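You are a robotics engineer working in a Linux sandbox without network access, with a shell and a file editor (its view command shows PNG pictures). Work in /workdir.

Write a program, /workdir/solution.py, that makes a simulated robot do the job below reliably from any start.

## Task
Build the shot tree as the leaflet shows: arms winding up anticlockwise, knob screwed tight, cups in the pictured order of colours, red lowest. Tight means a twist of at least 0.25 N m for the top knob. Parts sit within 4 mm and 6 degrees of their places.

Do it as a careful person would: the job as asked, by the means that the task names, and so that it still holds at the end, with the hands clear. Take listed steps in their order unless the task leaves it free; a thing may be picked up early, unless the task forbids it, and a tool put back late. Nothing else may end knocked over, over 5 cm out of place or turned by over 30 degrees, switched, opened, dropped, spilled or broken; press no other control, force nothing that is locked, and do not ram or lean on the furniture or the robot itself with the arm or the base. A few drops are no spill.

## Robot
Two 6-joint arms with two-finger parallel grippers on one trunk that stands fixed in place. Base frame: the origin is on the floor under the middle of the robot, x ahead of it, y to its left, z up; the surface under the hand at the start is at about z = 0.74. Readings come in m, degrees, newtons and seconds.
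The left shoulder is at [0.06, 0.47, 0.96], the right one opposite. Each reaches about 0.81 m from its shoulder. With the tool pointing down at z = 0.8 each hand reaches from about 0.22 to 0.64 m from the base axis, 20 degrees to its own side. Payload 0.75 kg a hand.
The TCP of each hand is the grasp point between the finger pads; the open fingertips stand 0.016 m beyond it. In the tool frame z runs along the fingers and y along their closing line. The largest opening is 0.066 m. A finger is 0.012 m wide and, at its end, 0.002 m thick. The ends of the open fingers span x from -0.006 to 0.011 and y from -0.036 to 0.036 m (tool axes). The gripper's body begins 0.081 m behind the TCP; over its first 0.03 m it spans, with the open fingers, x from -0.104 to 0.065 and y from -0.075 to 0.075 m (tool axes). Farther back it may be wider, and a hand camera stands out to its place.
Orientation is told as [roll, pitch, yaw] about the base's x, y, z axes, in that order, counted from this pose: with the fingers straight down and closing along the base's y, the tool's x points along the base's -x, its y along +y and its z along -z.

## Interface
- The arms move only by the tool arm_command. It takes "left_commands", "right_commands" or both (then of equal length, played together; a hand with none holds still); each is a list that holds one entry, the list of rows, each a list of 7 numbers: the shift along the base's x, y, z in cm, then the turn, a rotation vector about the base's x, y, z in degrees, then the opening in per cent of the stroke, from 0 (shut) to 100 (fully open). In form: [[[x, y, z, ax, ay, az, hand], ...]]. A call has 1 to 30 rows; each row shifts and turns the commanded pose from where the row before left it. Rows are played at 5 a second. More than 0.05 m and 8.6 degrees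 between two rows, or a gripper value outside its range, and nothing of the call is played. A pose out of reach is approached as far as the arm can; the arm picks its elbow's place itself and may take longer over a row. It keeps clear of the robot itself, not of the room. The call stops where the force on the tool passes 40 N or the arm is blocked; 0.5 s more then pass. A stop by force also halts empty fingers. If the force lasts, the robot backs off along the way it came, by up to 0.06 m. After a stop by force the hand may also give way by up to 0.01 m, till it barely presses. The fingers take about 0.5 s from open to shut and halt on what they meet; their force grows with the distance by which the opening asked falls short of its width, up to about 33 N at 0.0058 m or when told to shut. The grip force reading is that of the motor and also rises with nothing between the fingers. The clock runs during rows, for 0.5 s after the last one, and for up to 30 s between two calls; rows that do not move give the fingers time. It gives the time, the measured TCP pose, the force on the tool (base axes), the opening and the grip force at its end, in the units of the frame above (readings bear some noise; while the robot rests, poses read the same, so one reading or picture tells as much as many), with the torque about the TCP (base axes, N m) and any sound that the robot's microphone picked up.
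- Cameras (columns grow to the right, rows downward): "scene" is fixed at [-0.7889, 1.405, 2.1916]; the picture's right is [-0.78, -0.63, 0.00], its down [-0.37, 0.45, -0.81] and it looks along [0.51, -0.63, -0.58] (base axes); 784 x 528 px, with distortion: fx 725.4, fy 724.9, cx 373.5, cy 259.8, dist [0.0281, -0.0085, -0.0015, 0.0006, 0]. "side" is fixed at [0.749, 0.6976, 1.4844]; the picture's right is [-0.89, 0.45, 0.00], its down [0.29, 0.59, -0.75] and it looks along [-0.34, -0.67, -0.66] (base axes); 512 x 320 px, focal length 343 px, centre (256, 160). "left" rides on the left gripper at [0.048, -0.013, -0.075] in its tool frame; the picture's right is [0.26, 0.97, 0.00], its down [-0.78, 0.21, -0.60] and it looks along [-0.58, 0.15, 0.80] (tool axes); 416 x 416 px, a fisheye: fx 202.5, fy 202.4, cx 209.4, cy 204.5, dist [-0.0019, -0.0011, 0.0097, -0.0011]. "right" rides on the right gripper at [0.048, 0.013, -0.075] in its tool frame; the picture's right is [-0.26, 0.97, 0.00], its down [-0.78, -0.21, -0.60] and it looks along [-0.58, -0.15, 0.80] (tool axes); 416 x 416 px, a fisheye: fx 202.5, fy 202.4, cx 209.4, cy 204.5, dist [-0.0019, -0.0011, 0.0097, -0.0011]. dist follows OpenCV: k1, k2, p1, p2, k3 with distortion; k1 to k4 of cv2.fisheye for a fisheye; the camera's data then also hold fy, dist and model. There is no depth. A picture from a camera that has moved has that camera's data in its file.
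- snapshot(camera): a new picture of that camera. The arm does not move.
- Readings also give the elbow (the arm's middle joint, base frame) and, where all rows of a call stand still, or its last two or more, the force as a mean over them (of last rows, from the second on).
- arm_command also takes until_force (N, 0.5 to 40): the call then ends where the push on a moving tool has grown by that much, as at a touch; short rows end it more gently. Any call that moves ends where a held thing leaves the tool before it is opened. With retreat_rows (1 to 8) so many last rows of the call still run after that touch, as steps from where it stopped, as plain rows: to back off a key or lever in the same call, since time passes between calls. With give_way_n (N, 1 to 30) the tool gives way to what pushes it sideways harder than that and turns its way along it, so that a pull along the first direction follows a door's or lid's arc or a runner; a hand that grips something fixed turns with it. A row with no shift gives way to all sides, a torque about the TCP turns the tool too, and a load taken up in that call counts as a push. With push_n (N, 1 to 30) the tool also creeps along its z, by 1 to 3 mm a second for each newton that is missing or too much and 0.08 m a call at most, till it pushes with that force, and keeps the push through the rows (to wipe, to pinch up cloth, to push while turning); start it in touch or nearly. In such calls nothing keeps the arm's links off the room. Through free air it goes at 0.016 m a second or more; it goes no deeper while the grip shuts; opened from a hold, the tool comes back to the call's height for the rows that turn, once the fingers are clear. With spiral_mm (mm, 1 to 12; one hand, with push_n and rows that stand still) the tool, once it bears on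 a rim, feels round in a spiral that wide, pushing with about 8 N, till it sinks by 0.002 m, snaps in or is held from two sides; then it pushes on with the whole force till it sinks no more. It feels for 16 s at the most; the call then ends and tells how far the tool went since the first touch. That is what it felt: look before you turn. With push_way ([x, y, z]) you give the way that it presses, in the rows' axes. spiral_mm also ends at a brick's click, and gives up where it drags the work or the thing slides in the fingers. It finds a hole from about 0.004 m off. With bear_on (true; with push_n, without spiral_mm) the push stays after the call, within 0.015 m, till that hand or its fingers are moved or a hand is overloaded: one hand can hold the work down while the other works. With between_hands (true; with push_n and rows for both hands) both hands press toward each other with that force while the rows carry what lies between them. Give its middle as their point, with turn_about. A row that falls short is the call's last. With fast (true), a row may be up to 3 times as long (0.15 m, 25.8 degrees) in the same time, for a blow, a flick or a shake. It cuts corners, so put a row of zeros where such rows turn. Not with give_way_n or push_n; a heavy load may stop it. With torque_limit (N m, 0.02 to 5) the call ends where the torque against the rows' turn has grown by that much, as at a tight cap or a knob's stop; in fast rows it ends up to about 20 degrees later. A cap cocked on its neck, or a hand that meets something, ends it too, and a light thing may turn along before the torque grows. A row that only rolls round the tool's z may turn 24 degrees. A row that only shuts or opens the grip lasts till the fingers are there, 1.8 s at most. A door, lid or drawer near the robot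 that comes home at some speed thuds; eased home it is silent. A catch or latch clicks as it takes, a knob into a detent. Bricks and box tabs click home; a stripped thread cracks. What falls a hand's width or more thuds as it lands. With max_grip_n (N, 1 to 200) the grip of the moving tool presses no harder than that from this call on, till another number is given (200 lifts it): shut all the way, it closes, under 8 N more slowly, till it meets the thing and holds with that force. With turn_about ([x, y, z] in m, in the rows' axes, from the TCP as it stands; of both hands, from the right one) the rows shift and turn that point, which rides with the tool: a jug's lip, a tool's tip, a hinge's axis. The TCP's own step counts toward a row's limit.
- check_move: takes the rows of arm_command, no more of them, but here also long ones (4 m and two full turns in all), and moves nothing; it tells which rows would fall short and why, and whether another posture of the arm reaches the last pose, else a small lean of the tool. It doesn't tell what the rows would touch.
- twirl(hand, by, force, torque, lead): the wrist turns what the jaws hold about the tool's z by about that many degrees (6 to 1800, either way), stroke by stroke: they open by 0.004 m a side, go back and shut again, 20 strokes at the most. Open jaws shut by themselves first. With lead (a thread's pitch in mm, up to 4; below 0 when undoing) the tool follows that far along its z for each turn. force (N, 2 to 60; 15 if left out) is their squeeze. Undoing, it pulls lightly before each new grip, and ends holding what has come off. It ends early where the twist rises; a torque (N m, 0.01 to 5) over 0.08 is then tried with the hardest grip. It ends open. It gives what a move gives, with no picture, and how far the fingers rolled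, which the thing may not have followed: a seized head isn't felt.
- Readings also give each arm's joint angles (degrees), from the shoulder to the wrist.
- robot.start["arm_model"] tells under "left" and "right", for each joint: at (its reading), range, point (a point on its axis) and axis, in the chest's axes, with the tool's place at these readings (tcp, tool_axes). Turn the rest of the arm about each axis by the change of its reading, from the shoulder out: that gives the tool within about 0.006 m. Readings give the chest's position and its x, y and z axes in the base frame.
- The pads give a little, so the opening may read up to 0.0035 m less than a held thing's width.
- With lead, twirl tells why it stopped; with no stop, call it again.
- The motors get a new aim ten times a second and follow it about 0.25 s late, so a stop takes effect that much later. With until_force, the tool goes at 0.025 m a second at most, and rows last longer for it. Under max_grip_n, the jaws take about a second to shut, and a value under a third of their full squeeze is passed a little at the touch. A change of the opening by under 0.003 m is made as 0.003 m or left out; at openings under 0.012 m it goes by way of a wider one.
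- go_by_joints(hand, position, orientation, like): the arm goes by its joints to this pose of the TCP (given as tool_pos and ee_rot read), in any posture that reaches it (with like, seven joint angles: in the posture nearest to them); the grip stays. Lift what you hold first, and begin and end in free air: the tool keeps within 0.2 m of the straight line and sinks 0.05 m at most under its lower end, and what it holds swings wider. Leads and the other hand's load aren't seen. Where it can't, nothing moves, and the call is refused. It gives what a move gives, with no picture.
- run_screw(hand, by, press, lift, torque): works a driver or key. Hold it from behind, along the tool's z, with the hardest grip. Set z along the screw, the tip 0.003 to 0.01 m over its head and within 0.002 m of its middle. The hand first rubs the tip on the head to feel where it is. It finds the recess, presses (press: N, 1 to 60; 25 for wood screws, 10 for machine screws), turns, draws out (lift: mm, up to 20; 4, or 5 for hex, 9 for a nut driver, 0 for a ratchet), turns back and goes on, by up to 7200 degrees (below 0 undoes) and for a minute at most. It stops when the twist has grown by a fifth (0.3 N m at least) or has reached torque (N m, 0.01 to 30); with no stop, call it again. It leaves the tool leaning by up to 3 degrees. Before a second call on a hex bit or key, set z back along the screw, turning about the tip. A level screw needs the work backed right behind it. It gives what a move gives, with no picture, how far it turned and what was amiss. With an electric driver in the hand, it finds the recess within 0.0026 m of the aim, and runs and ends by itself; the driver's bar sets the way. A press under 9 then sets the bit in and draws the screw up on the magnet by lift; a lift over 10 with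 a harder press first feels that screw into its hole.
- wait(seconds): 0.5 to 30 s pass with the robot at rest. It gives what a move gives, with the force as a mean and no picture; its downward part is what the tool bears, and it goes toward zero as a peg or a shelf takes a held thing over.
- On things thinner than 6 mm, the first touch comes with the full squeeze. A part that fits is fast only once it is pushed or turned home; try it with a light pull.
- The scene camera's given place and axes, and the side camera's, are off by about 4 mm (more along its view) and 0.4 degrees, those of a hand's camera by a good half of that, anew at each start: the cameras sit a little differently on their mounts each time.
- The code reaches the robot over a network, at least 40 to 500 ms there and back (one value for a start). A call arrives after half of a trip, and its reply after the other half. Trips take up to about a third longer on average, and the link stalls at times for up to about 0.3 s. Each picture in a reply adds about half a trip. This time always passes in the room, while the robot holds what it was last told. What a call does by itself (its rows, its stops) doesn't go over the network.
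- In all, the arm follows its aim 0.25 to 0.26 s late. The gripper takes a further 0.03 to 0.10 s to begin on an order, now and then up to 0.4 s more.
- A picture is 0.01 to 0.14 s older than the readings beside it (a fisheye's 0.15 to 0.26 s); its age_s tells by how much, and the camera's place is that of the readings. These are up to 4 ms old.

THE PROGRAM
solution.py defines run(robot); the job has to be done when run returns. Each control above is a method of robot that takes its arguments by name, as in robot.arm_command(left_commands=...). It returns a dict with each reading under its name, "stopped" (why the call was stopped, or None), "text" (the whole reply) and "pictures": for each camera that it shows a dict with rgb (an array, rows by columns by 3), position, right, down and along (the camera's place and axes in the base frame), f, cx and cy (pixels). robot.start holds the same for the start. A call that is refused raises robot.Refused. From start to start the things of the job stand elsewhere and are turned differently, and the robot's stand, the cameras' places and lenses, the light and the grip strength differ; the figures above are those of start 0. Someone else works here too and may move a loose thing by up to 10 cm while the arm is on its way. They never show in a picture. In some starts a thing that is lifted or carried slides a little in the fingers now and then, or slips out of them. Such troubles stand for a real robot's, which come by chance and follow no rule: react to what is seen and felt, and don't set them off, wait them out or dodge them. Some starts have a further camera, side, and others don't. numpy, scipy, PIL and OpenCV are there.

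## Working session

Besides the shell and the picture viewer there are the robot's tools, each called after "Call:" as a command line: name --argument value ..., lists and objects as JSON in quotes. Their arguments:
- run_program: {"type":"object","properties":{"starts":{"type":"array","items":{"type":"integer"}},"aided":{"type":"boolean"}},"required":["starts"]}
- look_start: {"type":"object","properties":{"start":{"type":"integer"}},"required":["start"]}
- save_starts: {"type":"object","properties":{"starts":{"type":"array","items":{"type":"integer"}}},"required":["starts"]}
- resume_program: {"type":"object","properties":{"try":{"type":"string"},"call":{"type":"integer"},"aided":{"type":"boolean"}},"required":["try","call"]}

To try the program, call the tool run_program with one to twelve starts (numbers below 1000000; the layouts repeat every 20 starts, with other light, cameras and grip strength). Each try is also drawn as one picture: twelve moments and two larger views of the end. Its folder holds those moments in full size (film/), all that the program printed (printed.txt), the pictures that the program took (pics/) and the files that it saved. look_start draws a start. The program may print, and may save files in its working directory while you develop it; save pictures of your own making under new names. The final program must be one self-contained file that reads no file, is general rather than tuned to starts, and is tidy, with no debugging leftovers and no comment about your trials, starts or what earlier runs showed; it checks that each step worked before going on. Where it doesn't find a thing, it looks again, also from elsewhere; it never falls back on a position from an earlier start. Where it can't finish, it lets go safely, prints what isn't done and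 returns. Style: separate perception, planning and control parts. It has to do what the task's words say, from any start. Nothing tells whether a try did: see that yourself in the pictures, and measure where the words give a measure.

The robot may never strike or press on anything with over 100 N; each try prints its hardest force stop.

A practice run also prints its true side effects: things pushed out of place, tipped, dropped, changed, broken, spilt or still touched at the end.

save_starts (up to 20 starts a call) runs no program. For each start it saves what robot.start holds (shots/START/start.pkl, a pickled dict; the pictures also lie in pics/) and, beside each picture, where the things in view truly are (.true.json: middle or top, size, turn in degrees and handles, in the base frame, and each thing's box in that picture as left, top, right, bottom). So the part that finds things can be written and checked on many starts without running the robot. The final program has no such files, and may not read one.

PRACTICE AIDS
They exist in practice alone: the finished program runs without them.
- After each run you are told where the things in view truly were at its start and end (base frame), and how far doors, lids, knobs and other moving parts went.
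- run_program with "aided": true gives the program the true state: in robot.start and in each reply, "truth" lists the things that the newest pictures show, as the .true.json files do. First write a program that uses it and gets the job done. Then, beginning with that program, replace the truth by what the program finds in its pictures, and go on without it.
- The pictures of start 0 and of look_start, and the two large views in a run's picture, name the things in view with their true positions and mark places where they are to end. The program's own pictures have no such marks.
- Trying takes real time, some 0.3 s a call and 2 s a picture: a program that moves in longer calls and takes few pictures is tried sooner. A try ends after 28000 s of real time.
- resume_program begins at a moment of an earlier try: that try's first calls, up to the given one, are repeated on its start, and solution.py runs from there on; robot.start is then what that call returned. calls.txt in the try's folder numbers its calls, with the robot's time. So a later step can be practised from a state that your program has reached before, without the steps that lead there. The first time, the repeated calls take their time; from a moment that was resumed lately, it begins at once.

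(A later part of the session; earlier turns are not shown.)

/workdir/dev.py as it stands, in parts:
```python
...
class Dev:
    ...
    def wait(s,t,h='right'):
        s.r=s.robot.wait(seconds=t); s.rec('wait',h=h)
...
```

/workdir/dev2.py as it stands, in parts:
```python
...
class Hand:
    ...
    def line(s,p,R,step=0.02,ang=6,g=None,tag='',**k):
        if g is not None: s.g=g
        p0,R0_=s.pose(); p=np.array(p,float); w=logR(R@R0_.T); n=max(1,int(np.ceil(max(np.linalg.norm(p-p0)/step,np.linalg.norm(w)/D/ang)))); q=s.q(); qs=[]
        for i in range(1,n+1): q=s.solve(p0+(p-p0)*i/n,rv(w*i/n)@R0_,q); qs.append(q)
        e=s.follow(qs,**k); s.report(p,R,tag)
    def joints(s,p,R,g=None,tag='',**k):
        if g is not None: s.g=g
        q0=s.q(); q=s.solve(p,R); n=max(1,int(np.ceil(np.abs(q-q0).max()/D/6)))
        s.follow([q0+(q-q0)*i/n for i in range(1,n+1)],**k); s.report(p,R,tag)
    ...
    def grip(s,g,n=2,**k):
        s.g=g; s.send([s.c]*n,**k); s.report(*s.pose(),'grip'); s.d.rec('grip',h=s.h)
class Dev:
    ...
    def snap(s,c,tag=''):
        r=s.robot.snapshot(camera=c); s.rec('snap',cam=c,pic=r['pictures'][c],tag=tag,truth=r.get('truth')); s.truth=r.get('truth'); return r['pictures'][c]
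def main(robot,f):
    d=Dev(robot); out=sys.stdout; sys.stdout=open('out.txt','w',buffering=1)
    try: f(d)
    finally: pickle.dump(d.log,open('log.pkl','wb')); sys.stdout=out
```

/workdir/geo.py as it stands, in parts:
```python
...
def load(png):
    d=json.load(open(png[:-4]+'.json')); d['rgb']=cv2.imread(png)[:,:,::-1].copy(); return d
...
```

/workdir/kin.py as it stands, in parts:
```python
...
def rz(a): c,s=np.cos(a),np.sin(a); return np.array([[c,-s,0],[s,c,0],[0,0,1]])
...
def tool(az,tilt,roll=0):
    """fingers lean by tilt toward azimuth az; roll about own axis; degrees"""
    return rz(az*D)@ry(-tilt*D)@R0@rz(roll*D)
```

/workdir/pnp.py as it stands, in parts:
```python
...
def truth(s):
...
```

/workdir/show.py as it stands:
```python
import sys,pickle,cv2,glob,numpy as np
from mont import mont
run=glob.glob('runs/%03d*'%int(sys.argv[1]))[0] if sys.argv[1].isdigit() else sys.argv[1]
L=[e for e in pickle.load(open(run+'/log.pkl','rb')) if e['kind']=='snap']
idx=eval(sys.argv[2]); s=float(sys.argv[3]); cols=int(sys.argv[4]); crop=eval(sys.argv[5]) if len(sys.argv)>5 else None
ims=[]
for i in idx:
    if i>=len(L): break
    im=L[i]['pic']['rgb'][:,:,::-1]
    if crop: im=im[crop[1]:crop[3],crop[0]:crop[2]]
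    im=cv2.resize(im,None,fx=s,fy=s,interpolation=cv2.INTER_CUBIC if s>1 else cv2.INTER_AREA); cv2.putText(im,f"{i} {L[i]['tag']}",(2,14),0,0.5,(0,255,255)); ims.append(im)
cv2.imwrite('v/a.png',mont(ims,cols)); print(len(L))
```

View /workdir/start0/pics/000_scene.png

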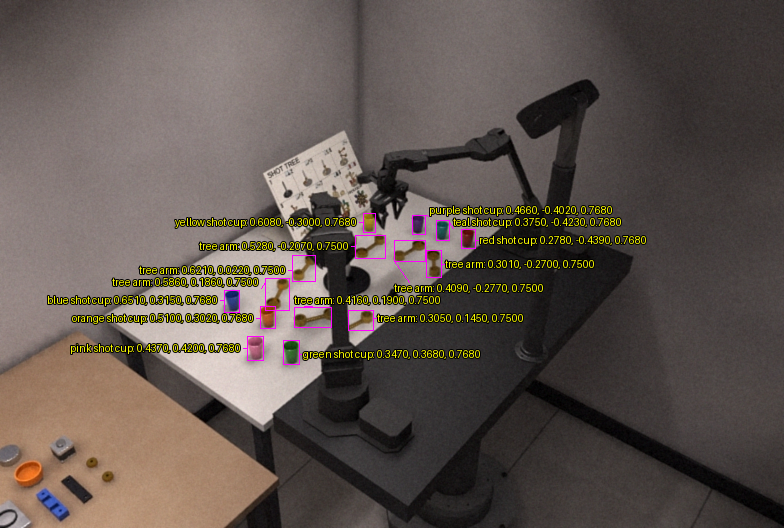

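```bash
cd /workdir; cat geo.py postpos.py plot.py mont.py; python show.py 5 "range(0,12)" 1 4; ls runs; cat shots/0/pics/000_scene.true.json | head -c 1200
```

```text
import numpy as np, json, cv2
def load(png):
    d=json.load(open(png[:-4]+'.json')); d['rgb']=cv2.imread(png)[:,:,::-1].copy(); return d
def camR(p):
    R=np.array([p['right'],p['down'],p['along']],float).T
    u,_,v=np.linalg.svd(R); return u@v
def K(p): return np.array([[p['f'],0,p['cx']],[0,p.get('fy',p['f']),p['cy']],[0,0,1.]])
def rays(p,uv):
    uv=np.array(uv,float).reshape(-1,1,2)
    if p.get('model')=='fisheye':
        x=(uv[:,0,0]-p['cx'])/p['f']; y=(uv[:,0,1]-p['cy'])/p['fy']; td=np.hypot(x,y); t=td.copy(); k=p['dist']
        for _ in range(8): t=td/(1+k[0]*t**2+k[1]*t**4+k[2]*t**6+k[3]*t**8)
        s=np.sin(t)/np.maximum(td,1e-9); d=np.c_[x*s,y*s,np.cos(t)]
    else:
        n=cv2.undistortPoints(uv,K(p),np.array(p.get('dist',[0,0,0,0,0]),float))[:,0]; d=np.c_[n,np.ones(len(n))]; d/=np.linalg.norm(d,axis=1)[:,None]
    return d@camR(p).T
def onz(p,uv,z):
    d=rays(p,uv); o=np.array(p['position']); return o+d*((z-o[2])/d[:,2])[:,None]
def proj(p,X):
    c=(np.array(X,float).reshape(-1,3)-p['position'])@camR(p)
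    if p.get('model')=='fisheye':
        r=np.hypot(c[:,0],c[:,1]); t=np.arctan2(r,c[:,2]); k=p['dist']; td=t*(1+k[0]*t**2+k[1]*t**4+k[2]*t**6+k[3]*t**8)
        return np.c_[p['cx']+p['f']*td*c[:,0]/np.maximum(r,1e-12),p['cy']+p['fy']*td*c[:,1]/np.maximum(r,1e-12)]
    return cv2.projectPoints(c,np.zeros(3),np.zeros(3),K(p),np.array(p.get('dist',[0,0,0,0,0]),float))[0][:,0]
def tri(ps,uvs):
    A=np.zeros((3,3)); b=np.zeros(3)
    for p,uv in zip(ps,uvs):
        d=rays(p,uv)[0]; M=np.eye(3)-np.outer(d,d); A+=M; b+=M@np.array(p['position'])
    return np.linalg.solve(A,b)
import pickle,numpy as np,cv2
from geo import *
from mont import mont
ims=[]
for s in range(20):
    d=pickle.load(open(f'shots/{s}/start.pkl','rb'))
    row=[]
    for c in ['scene','side']:
        p=d['pictures'][c]
        xs,ys=np.meshgrid(np.arange(0.62,0.22,-0.002),np.arange(0.2,-0.25,-0.002),indexing='ij')
        uv=proj(p,np.c_[xs.ravel(),ys.ravel(),np.full(xs.size,0.75)]).astype(np.float32)
        im=cv2.remap(p['rgb'],uv[:,0].reshape(xs.shape),uv[:,1].reshape(xs.shape),cv2.INTER_LINEAR)[:,:,::-1].copy()
        for x in (0.3,0.4,0.5): cv2.line(im,(0,int((0.62-x)/0.002)),(300,int((0.62-x)/0.002)),(0,255,0),1)
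        for y in (0.1,0,-0.1): cv2.line(im,(int((0.2-y)/0.002),0),(int((0.2-y)/0.002),300),(0,255,0) if y else (0,0,255),1)
        cv2.putText(im,str(s),(2,14),0,0.5,(0,255,255),2)
        ims.append(im)
cv2.imwrite('v/a.png',mont(ims,8))
import numpy as np,cv2
from mont import mont
def panel(series,title='',w=460,h=330,lines=False):
    im=np.full((h,w,3),255,np.uint8); X=np.concatenate([np.asarray(s[0],float) for s in series]); Y=np.concatenate([np.asarray(s[1],float) for s in series])
    x0,x1,y0,y1=X.min(),X.max()+1e-9,Y.min(),Y.max()+1e-9
    f=lambda x,y:(int(45+(x-x0)/(x1-x0)*(w-55)),int(h-20-(y-y0)/(y1-y0)*(h-40)))
    for t in np.linspace(0,1,5):
        y=y0+t*(y1-y0); x=x0+t*(x1-x0); cv2.putText(im,'%.3g'%y,(0,f(x0,y)[1]),0,0.35,(0,0,0)); cv2.putText(im,'%.3g'%x,(f(x,y0)[0]-14,h-4),0,0.35,(0,0,0))
    if y0<0<y1: cv2.line(im,f(x0,0),f(x1,0),(200,200,200))
    if x0<0<x1: cv2.line(im,f(0,y0),f(0,y1),(200,200,200))
    cols=[(255,0,0),(0,0,255),(0,150,0),(0,150,255),(150,0,150),(100,100,0),(0,0,0)]
    for k,s in enumerate(series):
        pts=[f(x,y) for x,y in zip(s[0],s[1])]
        for p in pts: cv2.circle(im,p,2,cols[k%7],-1)
        if lines: cv2.polylines(im,[np.array(pts)],False,cols[k%7])
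    cv2.putText(im,title,(50,14),0,0.45,(0,0,0)); return im
import sys,cv2,numpy as np
def mont(ims,cols):
    h=max(i.shape[0] for i in ims); w=max(i.shape[1] for i in ims)
    rows=(len(ims)+cols-1)//cols
    M=np.zeros((rows*h,cols*w,3),np.uint8)
    for k,i in enumerate(ims):
        r,c=divmod(k,cols); M[r*h:r*h+i.shape[0],c*w:c*w+i.shape[1]]=i
    return M
if __name__=='__main__':
    out=sys.argv[1]; cols=int(sys.argv[2]); s=float(sys.argv[3])
    ims=[]
    for f in sys.argv[4:]:
        i=cv2.imread(f); i=cv2.resize(i,None,fx=s,fy=s,interpolation=cv2.INTER_CUBIC if s>1 else cv2.INTER_AREA)
        cv2.putText(i,'/'.join(f.split('/')[-3:])[-28:],(2,12),0,0.4,(0,255,255),1); ims.append(i)
    cv2.imwrite(out,mont(ims,cols))
27
002_start0
003_start0
003_start5
004_start0
005_start0
006_start0
007_start0
{"time_s": 0.0, "things": [{"name": "tree arm", "centre": [0.305, 0.145, 0.75], "size": [0.139, 0.046, 0.021], "yaw": 78.0, "tilt": 0, "foot_top_z": [0.74, 0.761], "box": [348, 310, 373, 330]}, {"name": "red shot cup", "centre": [0.278, -0.439, 0.768], "size": [0.045, 0.044, 0.056], "yaw": -15.0, "tilt": 0, "foot_top_z": [0.74, 0.796], "box": [461, 229, 475, 248]}, {"name": "tree arm", "centre": [0.301, -0.27, 0.75], "size": [0.139, 0.046, 0.021], "yaw": -52.0, "tilt": 0, "foot_top_z": [0.74, 0.761], "box": [426, 250, 441, 277]}, {"name": "orange shot cup", "centre": [0.51, 0.302, 0.768], "size": [0.045, 0.044, 0.056], "yaw": 92.0, "tilt": 0, "foot_top_z": [0.74, 0.796], "box": [260, 306, 275, 328]}, {"name": "tree arm", "centre": [0.416, 0.19, 0.75], "size": [0.139, 0.046, 0.021], "yaw": -120.0, "tilt": 0, "foot_top_z": [0.74, 0.761], "box": [294, 307, 331, 327]}, {"name": "yellow shot cup", "centre": [0.608, -0.3, 0.768], "size": [0.045, 0.044, 0.056], "yaw": 170.0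, "tilt": 0, "foot_top_z": [0.74, 0.796], "box": [363, 213, 375, 232]}, {"name": "tree arm", "centre": [0.409, -0.277, 0.75], "size": [0.139, 0.046, 0.021], "yaw": -97.0, "tilt": 0, "foot_top_z": [0.74, 0.761], "box": [
```

View /workdir/v/a.png

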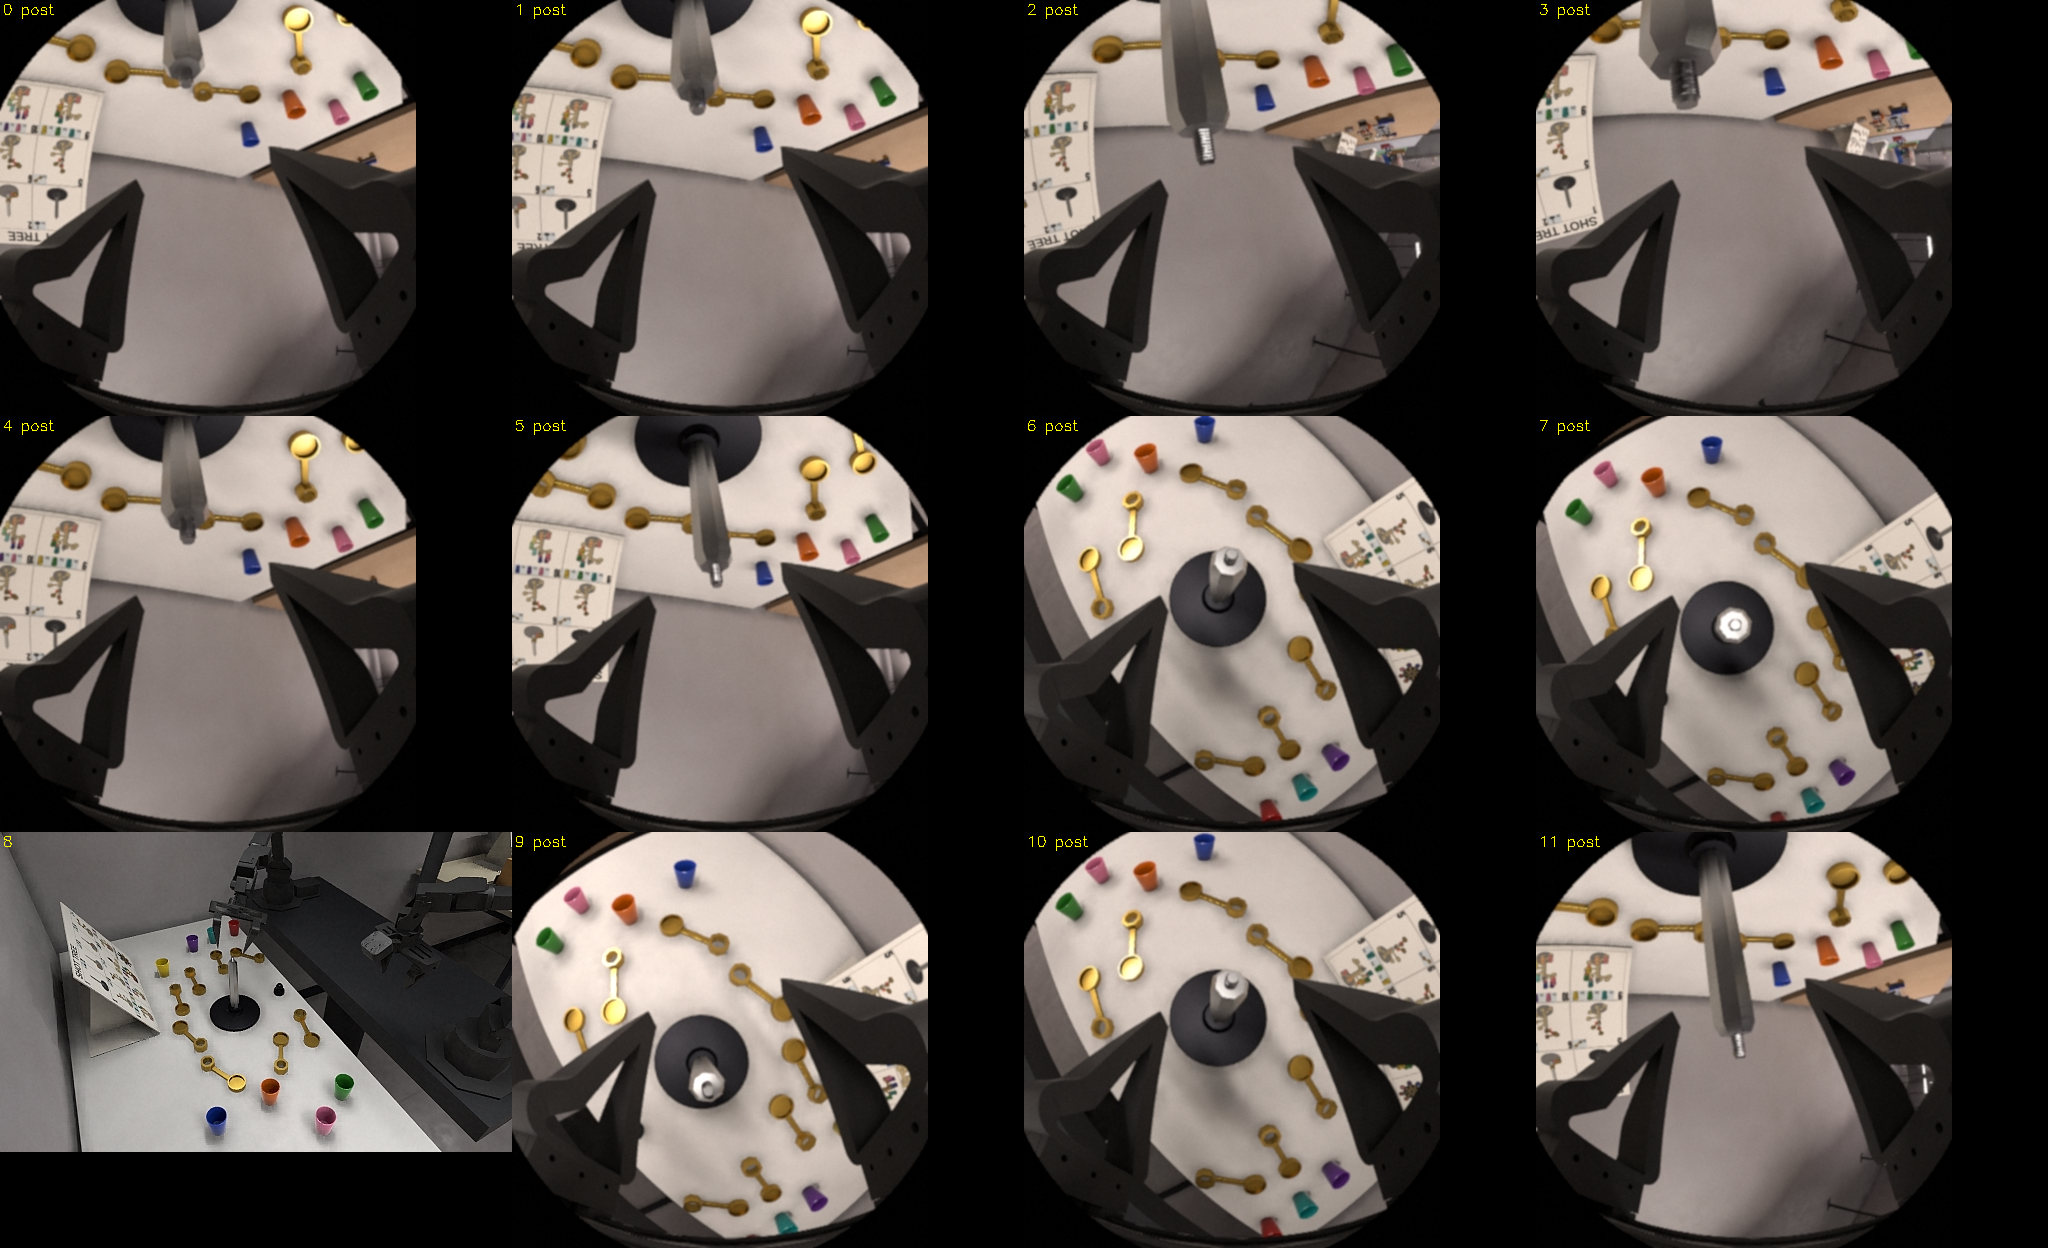

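```bash
cd /workdir; cat > lay.py <<'E'
from pnp import *
for s in map(int,sys.argv[1:]):
    print(s,[(np.round(t[:2],3).tolist(),round(np.arctan2(R[1,0],R[0,0])/D)) for k,R,t in truth(s) if k=='arm'])
E
python lay.py 0 1 2 3; cat runs/007_start0/calls.txt | head -5; ls runs/007_start0; python - <<'E'
import pickle
L=pickle.load(open('/workdir/runs/007_start0/log.pkl','rb'))
print(L[0]['r']['text'])
E
```

```text
0 [([0.294, 0.095], 78), ([0.269, -0.229], -52), ([0.442, 0.235], -120), ([0.415, -0.226], -97), ([0.605, 0.071], -72), ([0.528, -0.258], 90), ([0.609, 0.14], 117), ([0.599, -0.191], 86)]
1 [([0.454, 0.319], 107), ([0.364, -0.288], 10), ([0.469, 0.21], -78), ([0.499, -0.185], 162), ([0.628, 0.005], -84), ([0.533, -0.354], -85), ([0.332, 0.041], -129), ([0.572, -0.174], -45)]
2 [([0.324, 0.162], 90), ([0.286, -0.122], -92), ([0.4, 0.197], 86), ([0.395, -0.168], -56), ([0.503, 0.13], 91), ([0.689, 0.053], -164), ([0.702, 0.345], -23), ([0.629, 0.153], 29)]
3 [([0.48, 0.475], -10), ([0.31, -0.221], 100), ([0.548, 0.187], 180), ([0.392, -0.169], -90), ([0.631, -0.002], 98), ([0.492, -0.152], -79), ([0.638, 0.166], 35), ([0.615, -0.224], 99)]
1 2.4 s arm_command
2 8.6 s arm_command
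3 10.0 s arm_command
4 10.0 s snapshot
5 11.7 s arm_command
calls.txt
film
film.png
log.pkl
out.txt
pics
printed.txt
solution.py
time_s: 2.4
left_tool_pos: [0.2088, 0.3054, 1.0021]
left_ee_rot: [3.9, -2.1, -0.9]
left_ft_force: [2.4, -2.0, -0.8]
left_ft_torque: [-0.1, -0.04, -0.02]
left_grip_width: 0.066
left_gripper_force: 0.0
left_joint angles: [51.5, -23.9, 0.0, 124.9, -4.1, 80.8, 51.4]
left_elbow: [0.0181, 0.5229, 1.2579]
right_tool_pos: [0.346, -0.0767, 1.001]
right_ee_rot: [-0.6, 0.4, 0.0]
right_ft_force: [0.3, 0.1, 0.7]
right_ft_torque: [-0.07, 0.01, -0.02]
right_grip_width: 0.066
right_gripper_force: 0.0
right_joint angles: [54.0, 26.9, 0.0, 63.1, 0.0, 90.8, 53.9]
right_elbow: [0.1711, -0.3169, 1.2012]
left joints allow a turn about the tool's z of: [220.0, -120.0]
chest position: [0.0001, 0.0002, 0.9599]
chest axes: [[1.0, 0.0, 0.0], [0.0, 1.0, 0.0], [0.0, 0.0, 1.0]]
```

```bash
cd /workdir; cat > solution.py <<'E'
import sys; sys.path.insert(0,'/workdir')
from dev2 import *
def f(d):
    L,R=d.H['left'],d.H['right']
    L.joints([0.2,0.3,1.0],tool(0,0))
    ring=np.array([0.415,-0.226,0.74]); yaw=-97; u=rz(yaw*D)[:,0]
    G=tool(yaw+180,28,180); p=ring+u*0.052+[0,0,0.0185]
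    R.joints(p+[0,0,0.2],G,g=60); R.line(p+[0,0,0.06],G); d.snap('right','above')
    R.line(p+[0,0,0.02],G,g=45); d.snap('right','near')
    R.line(p,G,step=0.007); d.snap('right','at'); R.grip(0,n=4); d.snap('right','shut')
    R.line(p+[0,0,0.04],G,step=0.01); d.snap('right','lift')
    R.line(p+[0,0,0.26],G); d.snap('right','high')
    post=np.array([0.465,-0.010,0.74]); yaw=179; u=rz(yaw*D)[:,0]; G=tool(yaw+180,28,180); p=post+u*0.052+[0,0,0.0185]
    R.joints(p+[-0.03,-0.1,0.28],G); d.snap('right','turned')
    R.line(p+[0,0,0.235],G); d.snap('right','over'); d.snap('side','over')
    R.line(p+[0,0,0.208],G,step=0.007); d.snap('right','stud'); d.snap('side','stud')
def run(robot): main(robot,f)
E
```

```text
(no output)
```

Call:
run_program --starts '[0]' --aided true

```text
start 0: the program ran to its end; ended at 34 s after 23 calls; force stops 0; side effects: none; picture: runs/008_start0/film.png
truly, at the start (base frame, m): tree arm middle [0.305, 0.145, 0.75], turned 78.0 degrees; red shot cup middle [0.278, -0.439, 0.768], turned -15.0 degrees; tree arm middle [0.301, -0.27, 0.75], turned -52.0 degrees; orange shot cup middle [0.51, 0.302, 0.768], turned 92.0 degrees; tree arm middle [0.416, 0.19, 0.75], turned -120.0 degrees; yellow shot cup middle [0.608, -0.3, 0.768], turned 170.0 degrees; tree arm middle [0.409, -0.277, 0.75], turned -97.0 degrees; green shot cup middle [0.347, 0.368, 0.768], turned -111.0 degrees; tree arm middle [0.621, 0.022, 0.75], turned -72.0 degrees; teal shot cup middle [0.375, -0.423, 0.768], turned 168.0 degrees; tree arm middle [0.528, -0.207, 0.75], turned 90.0 degrees; blue shot cup middle [0.651, 0.315, 0.768], turned 21.0 degrees; tree arm middle [0.586, 0.186, 0.75], turned 117.0 degrees; purple shot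 cup middle [0.466, -0.402, 0.768], turned 168.0 degrees; tree arm middle [0.603, -0.14, 0.75], turned 86.0 degrees; pink shot cup middle [0.437, 0.42, 0.768], turned 134.0 degrees
truly, at the end (base frame, m): tree arm middle [0.305, 0.145, 0.75], turned 78.0 degrees; red shot cup middle [0.278, -0.439, 0.768], turned -15.0 degrees; tree arm middle [0.301, -0.27, 0.75], turned -52.0 degrees; orange shot cup middle [0.51, 0.302, 0.768], turned 92.0 degrees; tree arm middle [0.416, 0.19, 0.75], turned -120.0 degrees; yellow shot cup middle [0.608, -0.3, 0.768], turned 170.0 degrees; tree arm middle [0.414, -0.277, 0.75], turned -96.0 degrees; green shot cup middle [0.347, 0.368, 0.768], turned -111.0 degrees; tree arm middle [0.621, 0.022, 0.75], turned -72.0 degrees; teal shot cup middle [0.375, -0.423, 0.768], turned 169.0 degrees; tree arm middle [0.528, -0.207, 0.75], turned 90.0 degrees; blue shot cup middle [0.651, 0.315, 0.768], turned 21.0 degrees; tree arm middle [0.586, 0.186, 0.75], turned 117.0 degrees; purple shot cup middle [0.466, -0.402, 0.768], turned 168.0 degrees; tree arm middle [0.603, -0.14, 0.75], turned 86.0 degrees; pink shot cup middle [0.437, 0.42, 0.768], turned 134.0 degrees
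```

```bash
cd /workdir; cat runs/008*/out.txt; python show.py 8 "range(0,12)" 1 4
```

```text
 l p [200.6  299.68 997.68] err [ 0.6  -0.32 -2.32] [-0.05  0.14 -0.  ] F [2.6, -2.5, -0.3] T [-0.07, -0.02, -0.01] w 0.066 0.0  2.4 
 r p [ 408.21 -276.33  956.1 ] err [-0.45  1.28 -2.4 ] [0.32 0.15 0.18] F [0.7, -0.5, -0.7] T [0.01, -0.04, -0.07] w 0.04 0.0  6.8 
 r p [ 407.72 -277.98  816.57] err [-0.94 -0.37 -1.93] [-0.05  0.19  0.22] F [2.0, 0.1, -0.4] T [0.03, 0.07, 0.06] w 0.04 0.1  9.4 
 r p [ 409.16 -277.39  778.47] err [ 0.49  0.22 -0.03] [ 0.09  0.01 -0.09] F [0.1, -0.4, -0.7] T [0.06, 0.08, 0.07] w 0.03 0.0  11.0 
 r p [ 411.62 -276.59  761.58] err [2.95 1.02 3.08] [ 0.18 -0.29  0.08] F [-0.9, 1.4, 5.4] T [-0.64, 0.18, -0.01] w 0.03 0.0  12.7 
grip r p [ 412.18 -276.39  762.74] err [0. 0. 0.] [0. 0. 0.] F [0.3, 0.4, 1.2] T [-0.07, -0.01, 0.02] w 0.0 25.7  14.4 
 r p [ 406.12 -279.47  795.46] err [-2.55 -1.86 -3.04] [-0.13  0.6  -0.41] F [-2.2, 0.4, -1.1] T [-0.01, -0.1, -0.1] w 0.0 25.8  16.4 
 r p [ 408.52 -277.08 1015.95] err [-0.15  0.53 -2.55] [0.06 0.37 0.01] F [-0.5, -0.4, -2.0] T [0.01, -0.12, -0.03] w 0.0 26.4  19.9 
 r p [ 383.04 -110.08 1039.34] err [ 0.03 -0.99  0.84] [-0.39 -0.07  0.07] F [-0.5, 0.5, 0.0] T [-0.08, 0.06, -0.05] w 0.0 25.4  29.1 
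 r p [412.62 -10.36 994.51] err [-0.38 -1.27  1.01] [-0.07 -0.04  0.17] F [1.2, 2.6, 0.4] T [-0.09, 0.04, -0.03] w 0.0 26.1  31.4 
 r p [413.24  -9.21 967.73] err [ 0.23 -0.11  1.23] [-0.03  0.11 -0.3 ] F [-2.3, -4.5, -2.8] T [0.03, -0.06, 0.03] w 0.0 25.8  33.6 
11
```

View /workdir/v/a.png

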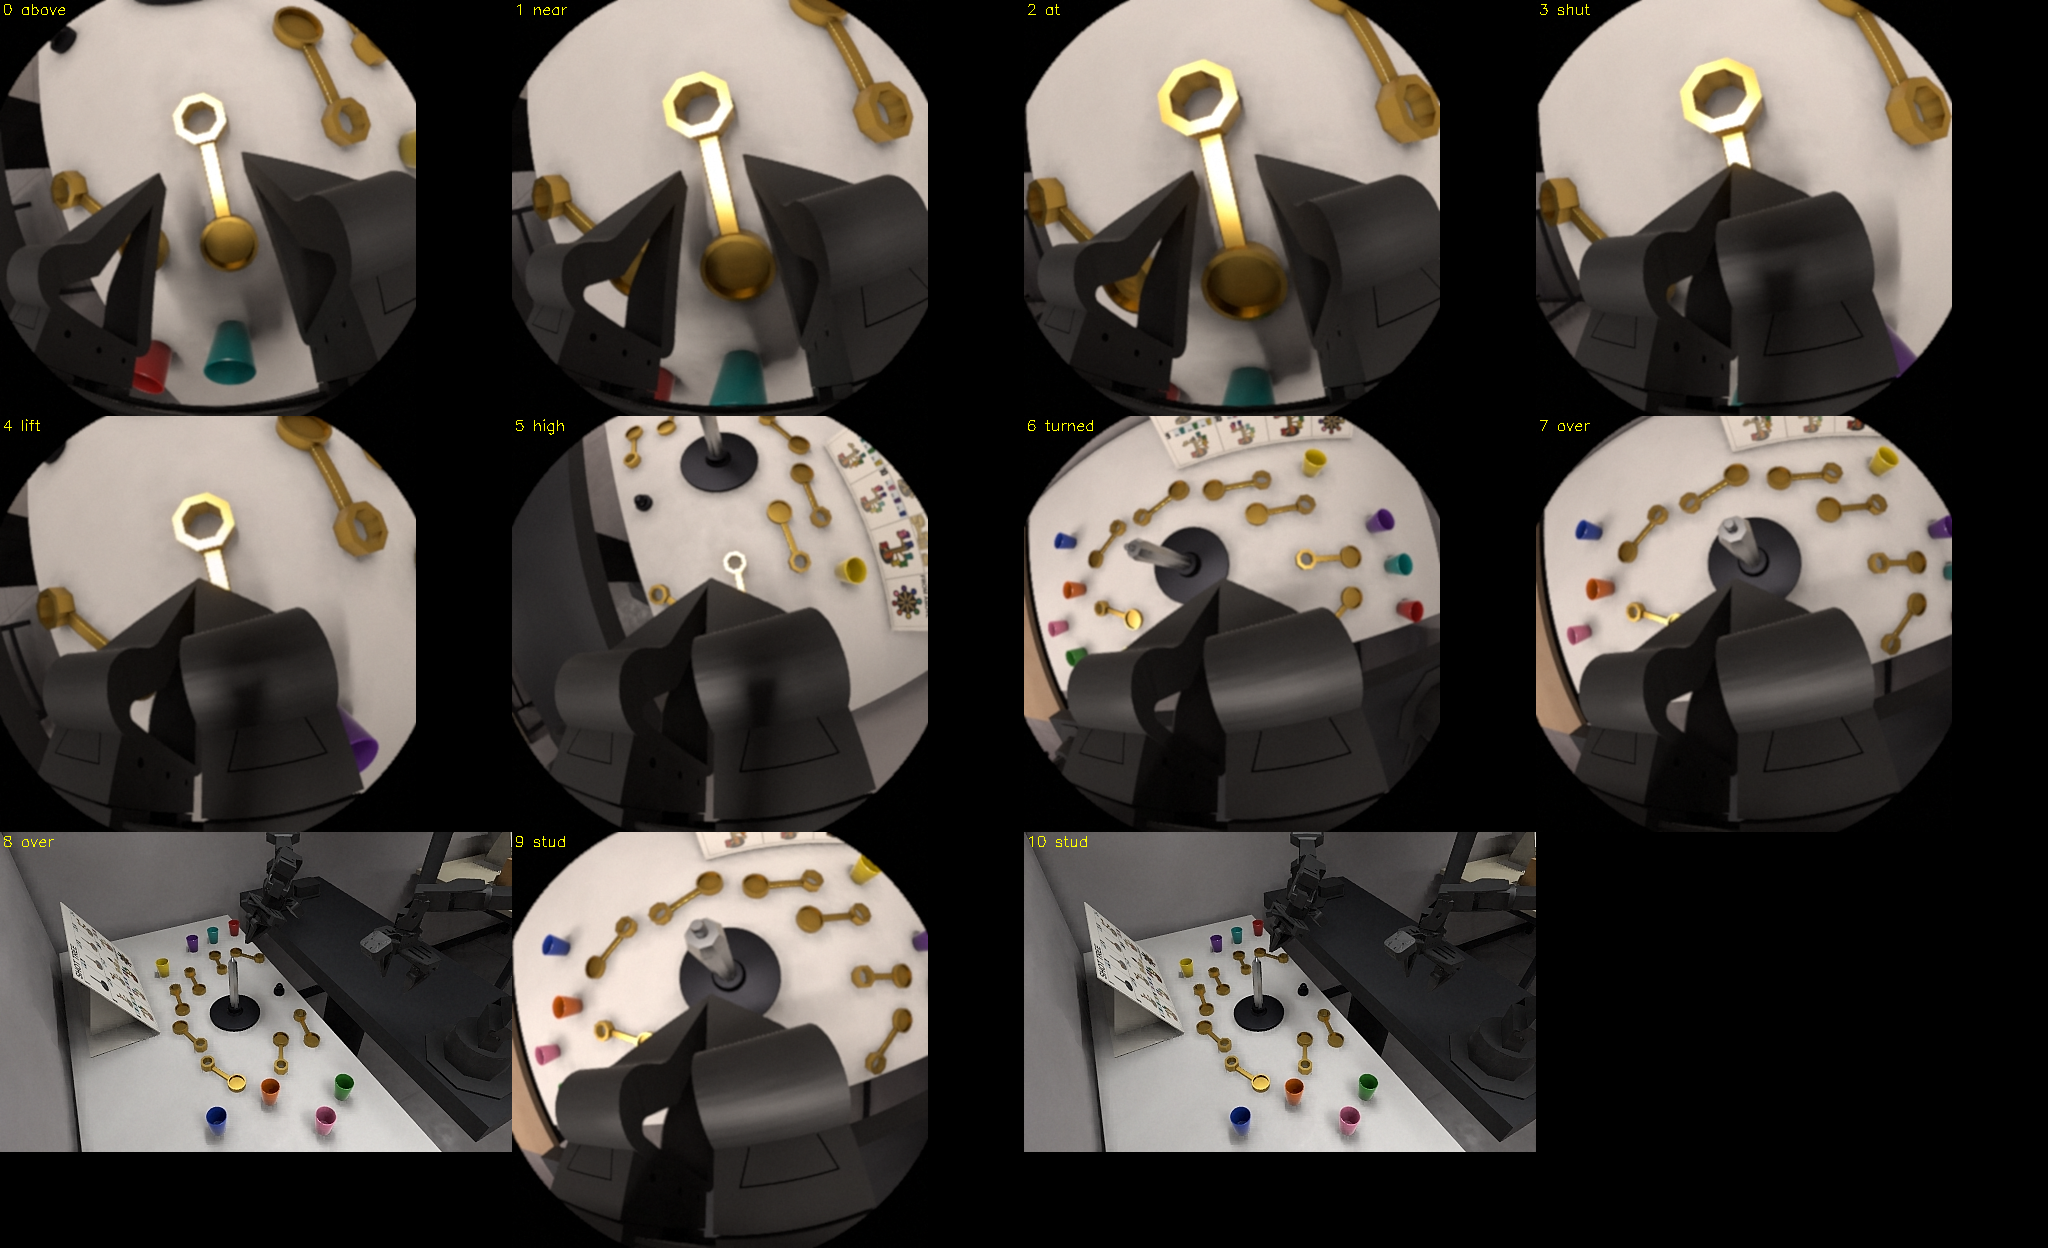

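```bash
cd /workdir; cat > solution.py <<'E'
import sys; sys.path.insert(0,'/workdir')
from dev2 import *
def f(d):
    L,R=d.H['left'],d.H['right']
    L.joints([0.2,0.3,1.0],tool(0,0))
    ring=np.array([0.415,-0.226,0.74]); yaw=-97; u=rz(yaw*D)[:,0]
    G=tool(yaw+180,25,180); o=u*0.004+[0,0,0.021]; p=ring+o
    R.joints(p+[0,0,0.2],G,g=90); R.line(p+[0,0,0.06],G); d.snap('right','above')
    R.line(p,G,step=0.01); d.snap('right','at'); R.grip(0,n=4); d.snap('right','shut')
    R.line(p+[0,0,0.04],G,step=0.01); d.snap('right','lift')
    R.line(p+[0,0,0.26],G); d.snap('right','high')
    post=np.array([0.465,-0.010,0.74]); yaw=179; u=rz(yaw*D)[:,0]; G=tool(yaw+180,25,180); p=post+u*0.004+[0,0,0.021]
    R.joints(p+[-0.05,-0.1,0.28],G); d.snap('right','turned')
    R.line(p+[0,0,0.235],G); d.snap('right','over'); d.snap('side','over')
    R.line(p+[0,0,0.208],G,step=0.007); d.snap('right','stud'); d.snap('side','stud')
def run(robot): main(robot,f)
E
```

```text
(no output)
```

Call:
run_program --starts '[0]' --aided true

```text
start 0: the program ran to its end; ended at 34 s after 21 calls; force stops 0; side effects: tree arm is still touched; picture: runs/009_start0/film.png
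truly, at the start (base frame, m): tree arm middle [0.305, 0.145, 0.75], turned 78.0 degrees; red shot cup middle [0.278, -0.439, 0.768], turned -15.0 degrees; tree arm middle [0.301, -0.27, 0.75], turned -52.0 degrees; orange shot cup middle [0.51, 0.302, 0.768], turned 92.0 degrees; tree arm middle [0.416, 0.19, 0.75], turned -120.0 degrees; yellow shot cup middle [0.608, -0.3, 0.768], turned 170.0 degrees; tree arm middle [0.409, -0.277, 0.75], turned -97.0 degrees; green shot cup middle [0.347, 0.368, 0.768], turned -111.0 degrees; tree arm middle [0.621, 0.022, 0.75], turned -72.0 degrees; teal shot cup middle [0.375, -0.423, 0.768], turned 168.0 degrees; tree arm middle [0.528, -0.207, 0.75], turned 90.0 degrees; blue shot cup middle [0.651, 0.315, 0.768], turned 21.0 degrees; tree arm middle [0.586, 0.186, 0.75], turned 117.0 degrees; purple shot cup middle [0.466, -0.402, 0.768], turned 168.0 degrees; tree arm middle [0.603, -0.14, 0.75], turned 86.0 degrees; pink shot cup middle [0.437, 0.42, 0.768], turned 134.0 degrees
truly, at the end (base frame, m): tree arm middle [0.305, 0.145, 0.75], turned 78.0 degrees; red shot cup middle [0.278, -0.439, 0.768], turned -15.0 degrees; tree arm middle [0.301, -0.27, 0.75], turned -52.0 degrees; orange shot cup middle [0.51, 0.302, 0.768], turned 92.0 degrees; tree arm middle [0.416, 0.19, 0.75], turned -120.0 degrees; yellow shot cup middle [0.608, -0.3, 0.768], turned 170.0 degrees; tree arm middle [0.408, -0.009, 0.957], turned 178.0 degrees; green shot cup middle [0.347, 0.368, 0.768], turned -111.0 degrees; tree arm middle [0.621, 0.022, 0.75], turned -72.0 degrees; teal shot cup middle [0.375, -0.423, 0.768], turned 168.0 degrees; tree arm middle [0.528, -0.207, 0.75], turned 90.0 degrees; blue shot cup middle [0.651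, 0.315, 0.768], turned 21.0 degrees; tree arm middle [0.586, 0.186, 0.75], turned 117.0 degrees; purple shot cup middle [0.466, -0.402, 0.768], turned 168.0 degrees; tree arm middle [0.603, -0.14, 0.75], turned 86.0 degrees; pink shot cup middle [0.437, 0.42, 0.768], turned 134.0 degrees
```

```bash
cd /workdir; cat runs/009*/out.txt; python show.py 9 "[0,1,2,3,4,5,6,8]" 1 4
```

```text
 l p [200.6  299.68 997.68] err [ 0.6  -0.32 -2.32] [-0.05  0.14 -0.  ] F [2.6, -2.5, -0.3] T [-0.07, -0.02, -0.01] w 0.066 0.0  2.4 
 r p [ 414.86 -229.37  957.06] err [ 0.35  0.6  -3.94] [0.04 0.23 0.28] F [1.7, 0.2, -0.7] T [-0.03, -0.07, -0.05] w 0.059 0.0  7.4 
 r p [ 413.73 -229.5   821.37] err [-0.78  0.47  0.37] [0.48 0.05 0.17] F [1.3, 1.0, 1.1] T [0.0, 0.02, 0.04] w 0.059 0.1  9.8 
 r p [ 414.57 -230.39  761.67] err [ 0.06 -0.42  0.67] [0.01 0.04 0.05] F [-1.2, -1.4, 0.4] T [-0.03, -0.09, -0.07] w 0.059 0.0  12.3 
grip r p [ 414.98 -230.38  761.77] err [0. 0. 0.] [0. 0. 0.] F [-0.3, 0.2, 0.6] T [0.02, 0.11, 0.05] w 0.0353 33.0  14.0 
 r p [ 413.78 -230.55  797.2 ] err [-0.74 -0.58 -3.8 ] [ 0.    0.43 -0.04] F [0.5, 0.2, -1.7] T [0.01, 0.03, 0.06] w 0.0353 33.3  15.9 
 r p [ 416.64 -229.75 1018.81] err [ 2.13  0.22 -2.19] [-0.24  0.47 -0.1 ] F [2.2, 0.6, -0.8] T [-0.01, 0.05, 0.03] w 0.0353 32.4  19.4 
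 r p [ 411.13 -111.29 1041.65] err [ 0.13 -1.36  0.65] [-0.51  0.27 -0.05] F [-0.3, -0.6, -0.8] T [-0.07, 0.0, 0.01] w 0.0353 32.5  29.1 
 r p [459.98  -8.86 998.46] err [-1.02  1.07  2.46] [ 0.03 -0.14 -0.1 ] F [-4.4, -5.4, -2.9] T [0.09, -0.07, 0.0] w 0.0353 33.0  31.6 
 r p [459.92 -10.25 966.54] err [-1.08 -0.32 -2.46] [-0.4  -0.08 -0.06] F [-3.5, -5.5, -3.1] T [0.04, -0.13, 0.06] w 0.0353 32.9  33.9 
10
```

View /workdir/v/a.png

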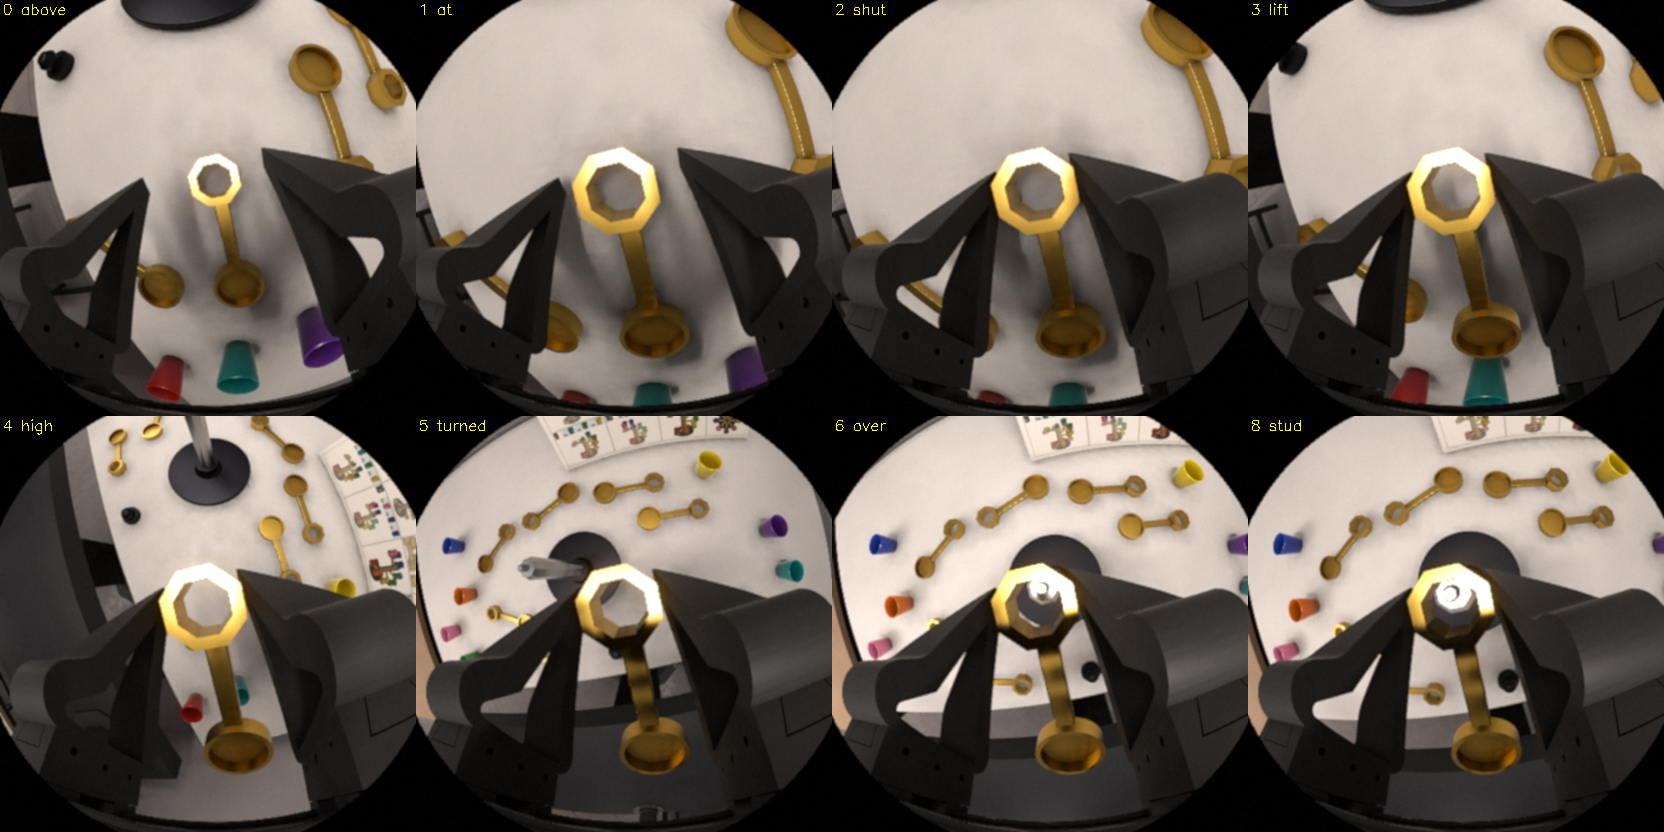

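```bash
cd /workdir; tail -5 runs/009*/calls.txt; cat > solution.py <<'E'
import sys; sys.path.insert(0,'/workdir')
from dev2 import *
def f(d):
    L,R=d.H['left'],d.H['right']; R.g=0
    post=np.array([0.4695,-0.0105,0.74]); yaw=179; u=rz(yaw*D)[:,0]; G=tool(yaw+180,25,180); p=post+u*0.004+[0,0,0.021]
    R.line(p+[0,0,0.208],G,step=0.007); d.snap('right','stud')
    for z in (0.198,0.188,0.17,0.15):
        R.line(p+[0,0,z],G,step=0.005); d.snap('right',str(z))
    R.grip(75,n=4); d.snap('right','open'); d.robot.wait(seconds=2); d.snap('right','open2'); d.snap('side'); print(d.r['text'])
    R.line(p+[0,0,0.26],G); d.snap('right','up'); d.snap('side')
def run(robot): main(robot,f)
E
```

```text
17 31.7 s snapshot
18 31.8 s snapshot
19 33.9 s arm_command
20 33.9 s snapshot
21 34.0 s snapshot
```

Call:
resume_program --try "009_start0" --call 19 --aided true

```text
start 0: the program crashed; ended at 48 s after 15 calls; force stops 0; side effects: none; picture: runs/010_start0/film.png
truly, at the start (base frame, m): tree arm middle [0.305, 0.145, 0.75], turned 78.0 degrees; red shot cup middle [0.278, -0.439, 0.768], turned -15.0 degrees; tree arm middle [0.301, -0.27, 0.75], turned -52.0 degrees; orange shot cup middle [0.51, 0.302, 0.768], turned 92.0 degrees; tree arm middle [0.416, 0.19, 0.75], turned -120.0 degrees; yellow shot cup middle [0.608, -0.3, 0.768], turned 170.0 degrees; tree arm middle [0.409, -0.277, 0.75], turned -97.0 degrees; green shot cup middle [0.347, 0.368, 0.768], turned -111.0 degrees; tree arm middle [0.621, 0.022, 0.75], turned -72.0 degrees; teal shot cup middle [0.375, -0.423, 0.768], turned 168.0 degrees; tree arm middle [0.528, -0.207, 0.75], turned 90.0 degrees; blue shot cup middle [0.651, 0.315, 0.768], turned 21.0 degrees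; tree arm middle [0.586, 0.186, 0.75], turned 117.0 degrees; purple shot cup middle [0.466, -0.402, 0.768], turned 168.0 degrees; tree arm middle [0.603, -0.14, 0.75], turned 86.0 degrees; pink shot cup middle [0.437, 0.42, 0.768], turned 134.0 degrees
truly, at the end (base frame, m): tree arm middle [0.305, 0.145, 0.75], turned 78.0 degrees; red shot cup middle [0.278, -0.439, 0.768], turned -15.0 degrees; tree arm middle [0.301, -0.27, 0.75], turned -52.0 degrees; orange shot cup middle [0.51, 0.302, 0.768], turned 92.0 degrees; tree arm middle [0.416, 0.19, 0.75], turned -120.0 degrees; yellow shot cup middle [0.608, -0.3, 0.768], turned 170.0 degrees; tree arm middle [0.414, -0.01, 0.901], turned 180.0 degrees; green shot cup middle [0.347, 0.368, 0.768], turned -111.0 degrees; tree arm middle [0.621, 0.022, 0.75], turned -72.0 degrees; teal shot cup middle [0.375, -0.423, 0.768], turned 168.0 degrees; tree arm middle [0.528, -0.207, 0.75], turned 90.0 degrees; blue shot cup middle [0.651, 0.315, 0.768], turned 21.0 degrees; tree arm middle [0.586, 0.186, 0.75], turned 117.0 degrees; purple shot cup middle [0.466, -0.402, 0.768], turned 168.0 degrees; tree arm middle [0.603, -0.14, 0.75], turned 86.0 degrees; pink shot cup middle [0.437, 0.42, 0.768], turned 134.0 degrees
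Traceback (most recent call last):
  File "solution.py", line 11, in run
    def run(robot): main(robot,f)
                    ~~~~^^^^^^^^^
  File "/workdir/dev2.py", line 65, in main
    try: f(d)
         ~^^^
  File "solution.py", line 10, in f
    R.line(p+[0,0,0.26],G); d.snap('right','up'); d.snap('side')
    ~~~~~~^^^^^^^^^^^^^^^^
  File "/workdir/dev2.py", line 46, in line
    for i in range(1,n+1): q=s.solve(p0+(p-p0)*i/n,rv(w*i/n)@R0_,q); qs.append(q)
                             ~~~~~~~^^^^^^^^^^^^^^^^^^^^^^^^^^^^^^^
  File "/workdir/dev2.py", line 22, in solve
    assert q is not None,('unreachable',p)
           ^^^^^^^^^^^^^
AssertionError: ('unreachable', array([ 0.47, -0.01,  1.02]))
```

```bash
cd /workdir; ls runs; cat runs/010*/out.txt | grep -v '^left\|^chest'; python show.py 10 "[0,1,2,3,4,5,7,8]" 1 4
```

```text
002_start0
003_start0
003_start5
004_start0
005_start0
006_start0
007_start0
008_start0
009_start0
010_start0
 r p [465.42 -10.1  973.91] err [-0.08  0.33  4.91] [ 0.21 -0.32 -0.03] F [-4.2, -6.1, -3.1] T [0.06, -0.07, 0.01] w 0.0353 33.4  35.0 
 r p [466.58 -10.82 957.71] err [ 1.08 -0.39 -1.29] [0.05 0.2  0.16] F [-0.5, -1.3, -2.1] T [-0.02, -0.11, 0.0] w 0.0353 32.9  36.8 
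 r p [466.35  -9.8  956.45] err [0.85 0.63 7.45] [ 0.39 -0.5   0.17] F [-1.6, -1.0, 5.1] T [-0.06, -0.01, 0.04] w 0.0353 32.8  38.4 
 r p [466.25  -9.76 944.74] err [ 0.75  0.67 13.74] [ 0.29 -0.97  0.32] F [-4.0, -4.1, 9.3] T [-0.16, -0.07, 0.15] w 0.0353 33.2  40.7 
 r p [469.77 -10.2  934.16] err [ 4.27  0.23 23.16] [ 1.45 -1.7  -0.02] F [-2.1, -1.9, 14.6] T [-0.09, -0.1, 0.04] w 0.0353 32.6  43.2 
grip r p [467.5   -9.75 918.35] err [0. 0. 0.] [0. 0. 0.] F [-1.6, -0.2, 1.1] T [-0.02, -0.06, 0.0] w 0.0493 0.1  44.9 
time_s: 44.9
right_tool_pos: [0.4689, -0.0149, 0.9176]
right_ee_rot: [-1.4, 23.6, 175.7]
right_ft_force: [-1.6, -0.2, 1.1]
right_mean force: [-1.03, -1.58, 2.4]
right_ft_torque: [-0.02, -0.06, 0.0]
right_grip_width: 0.0493
right_gripper_force: 0.1
right_joint angles: [54.2, 48.0, 0.0, 45.0, -20.0, 73.9, -118.4]
right_elbow: [0.2139, -0.2571, 1.1159]
right joints allow a turn about the tool's z of: [290.0, -50.0]
8
```

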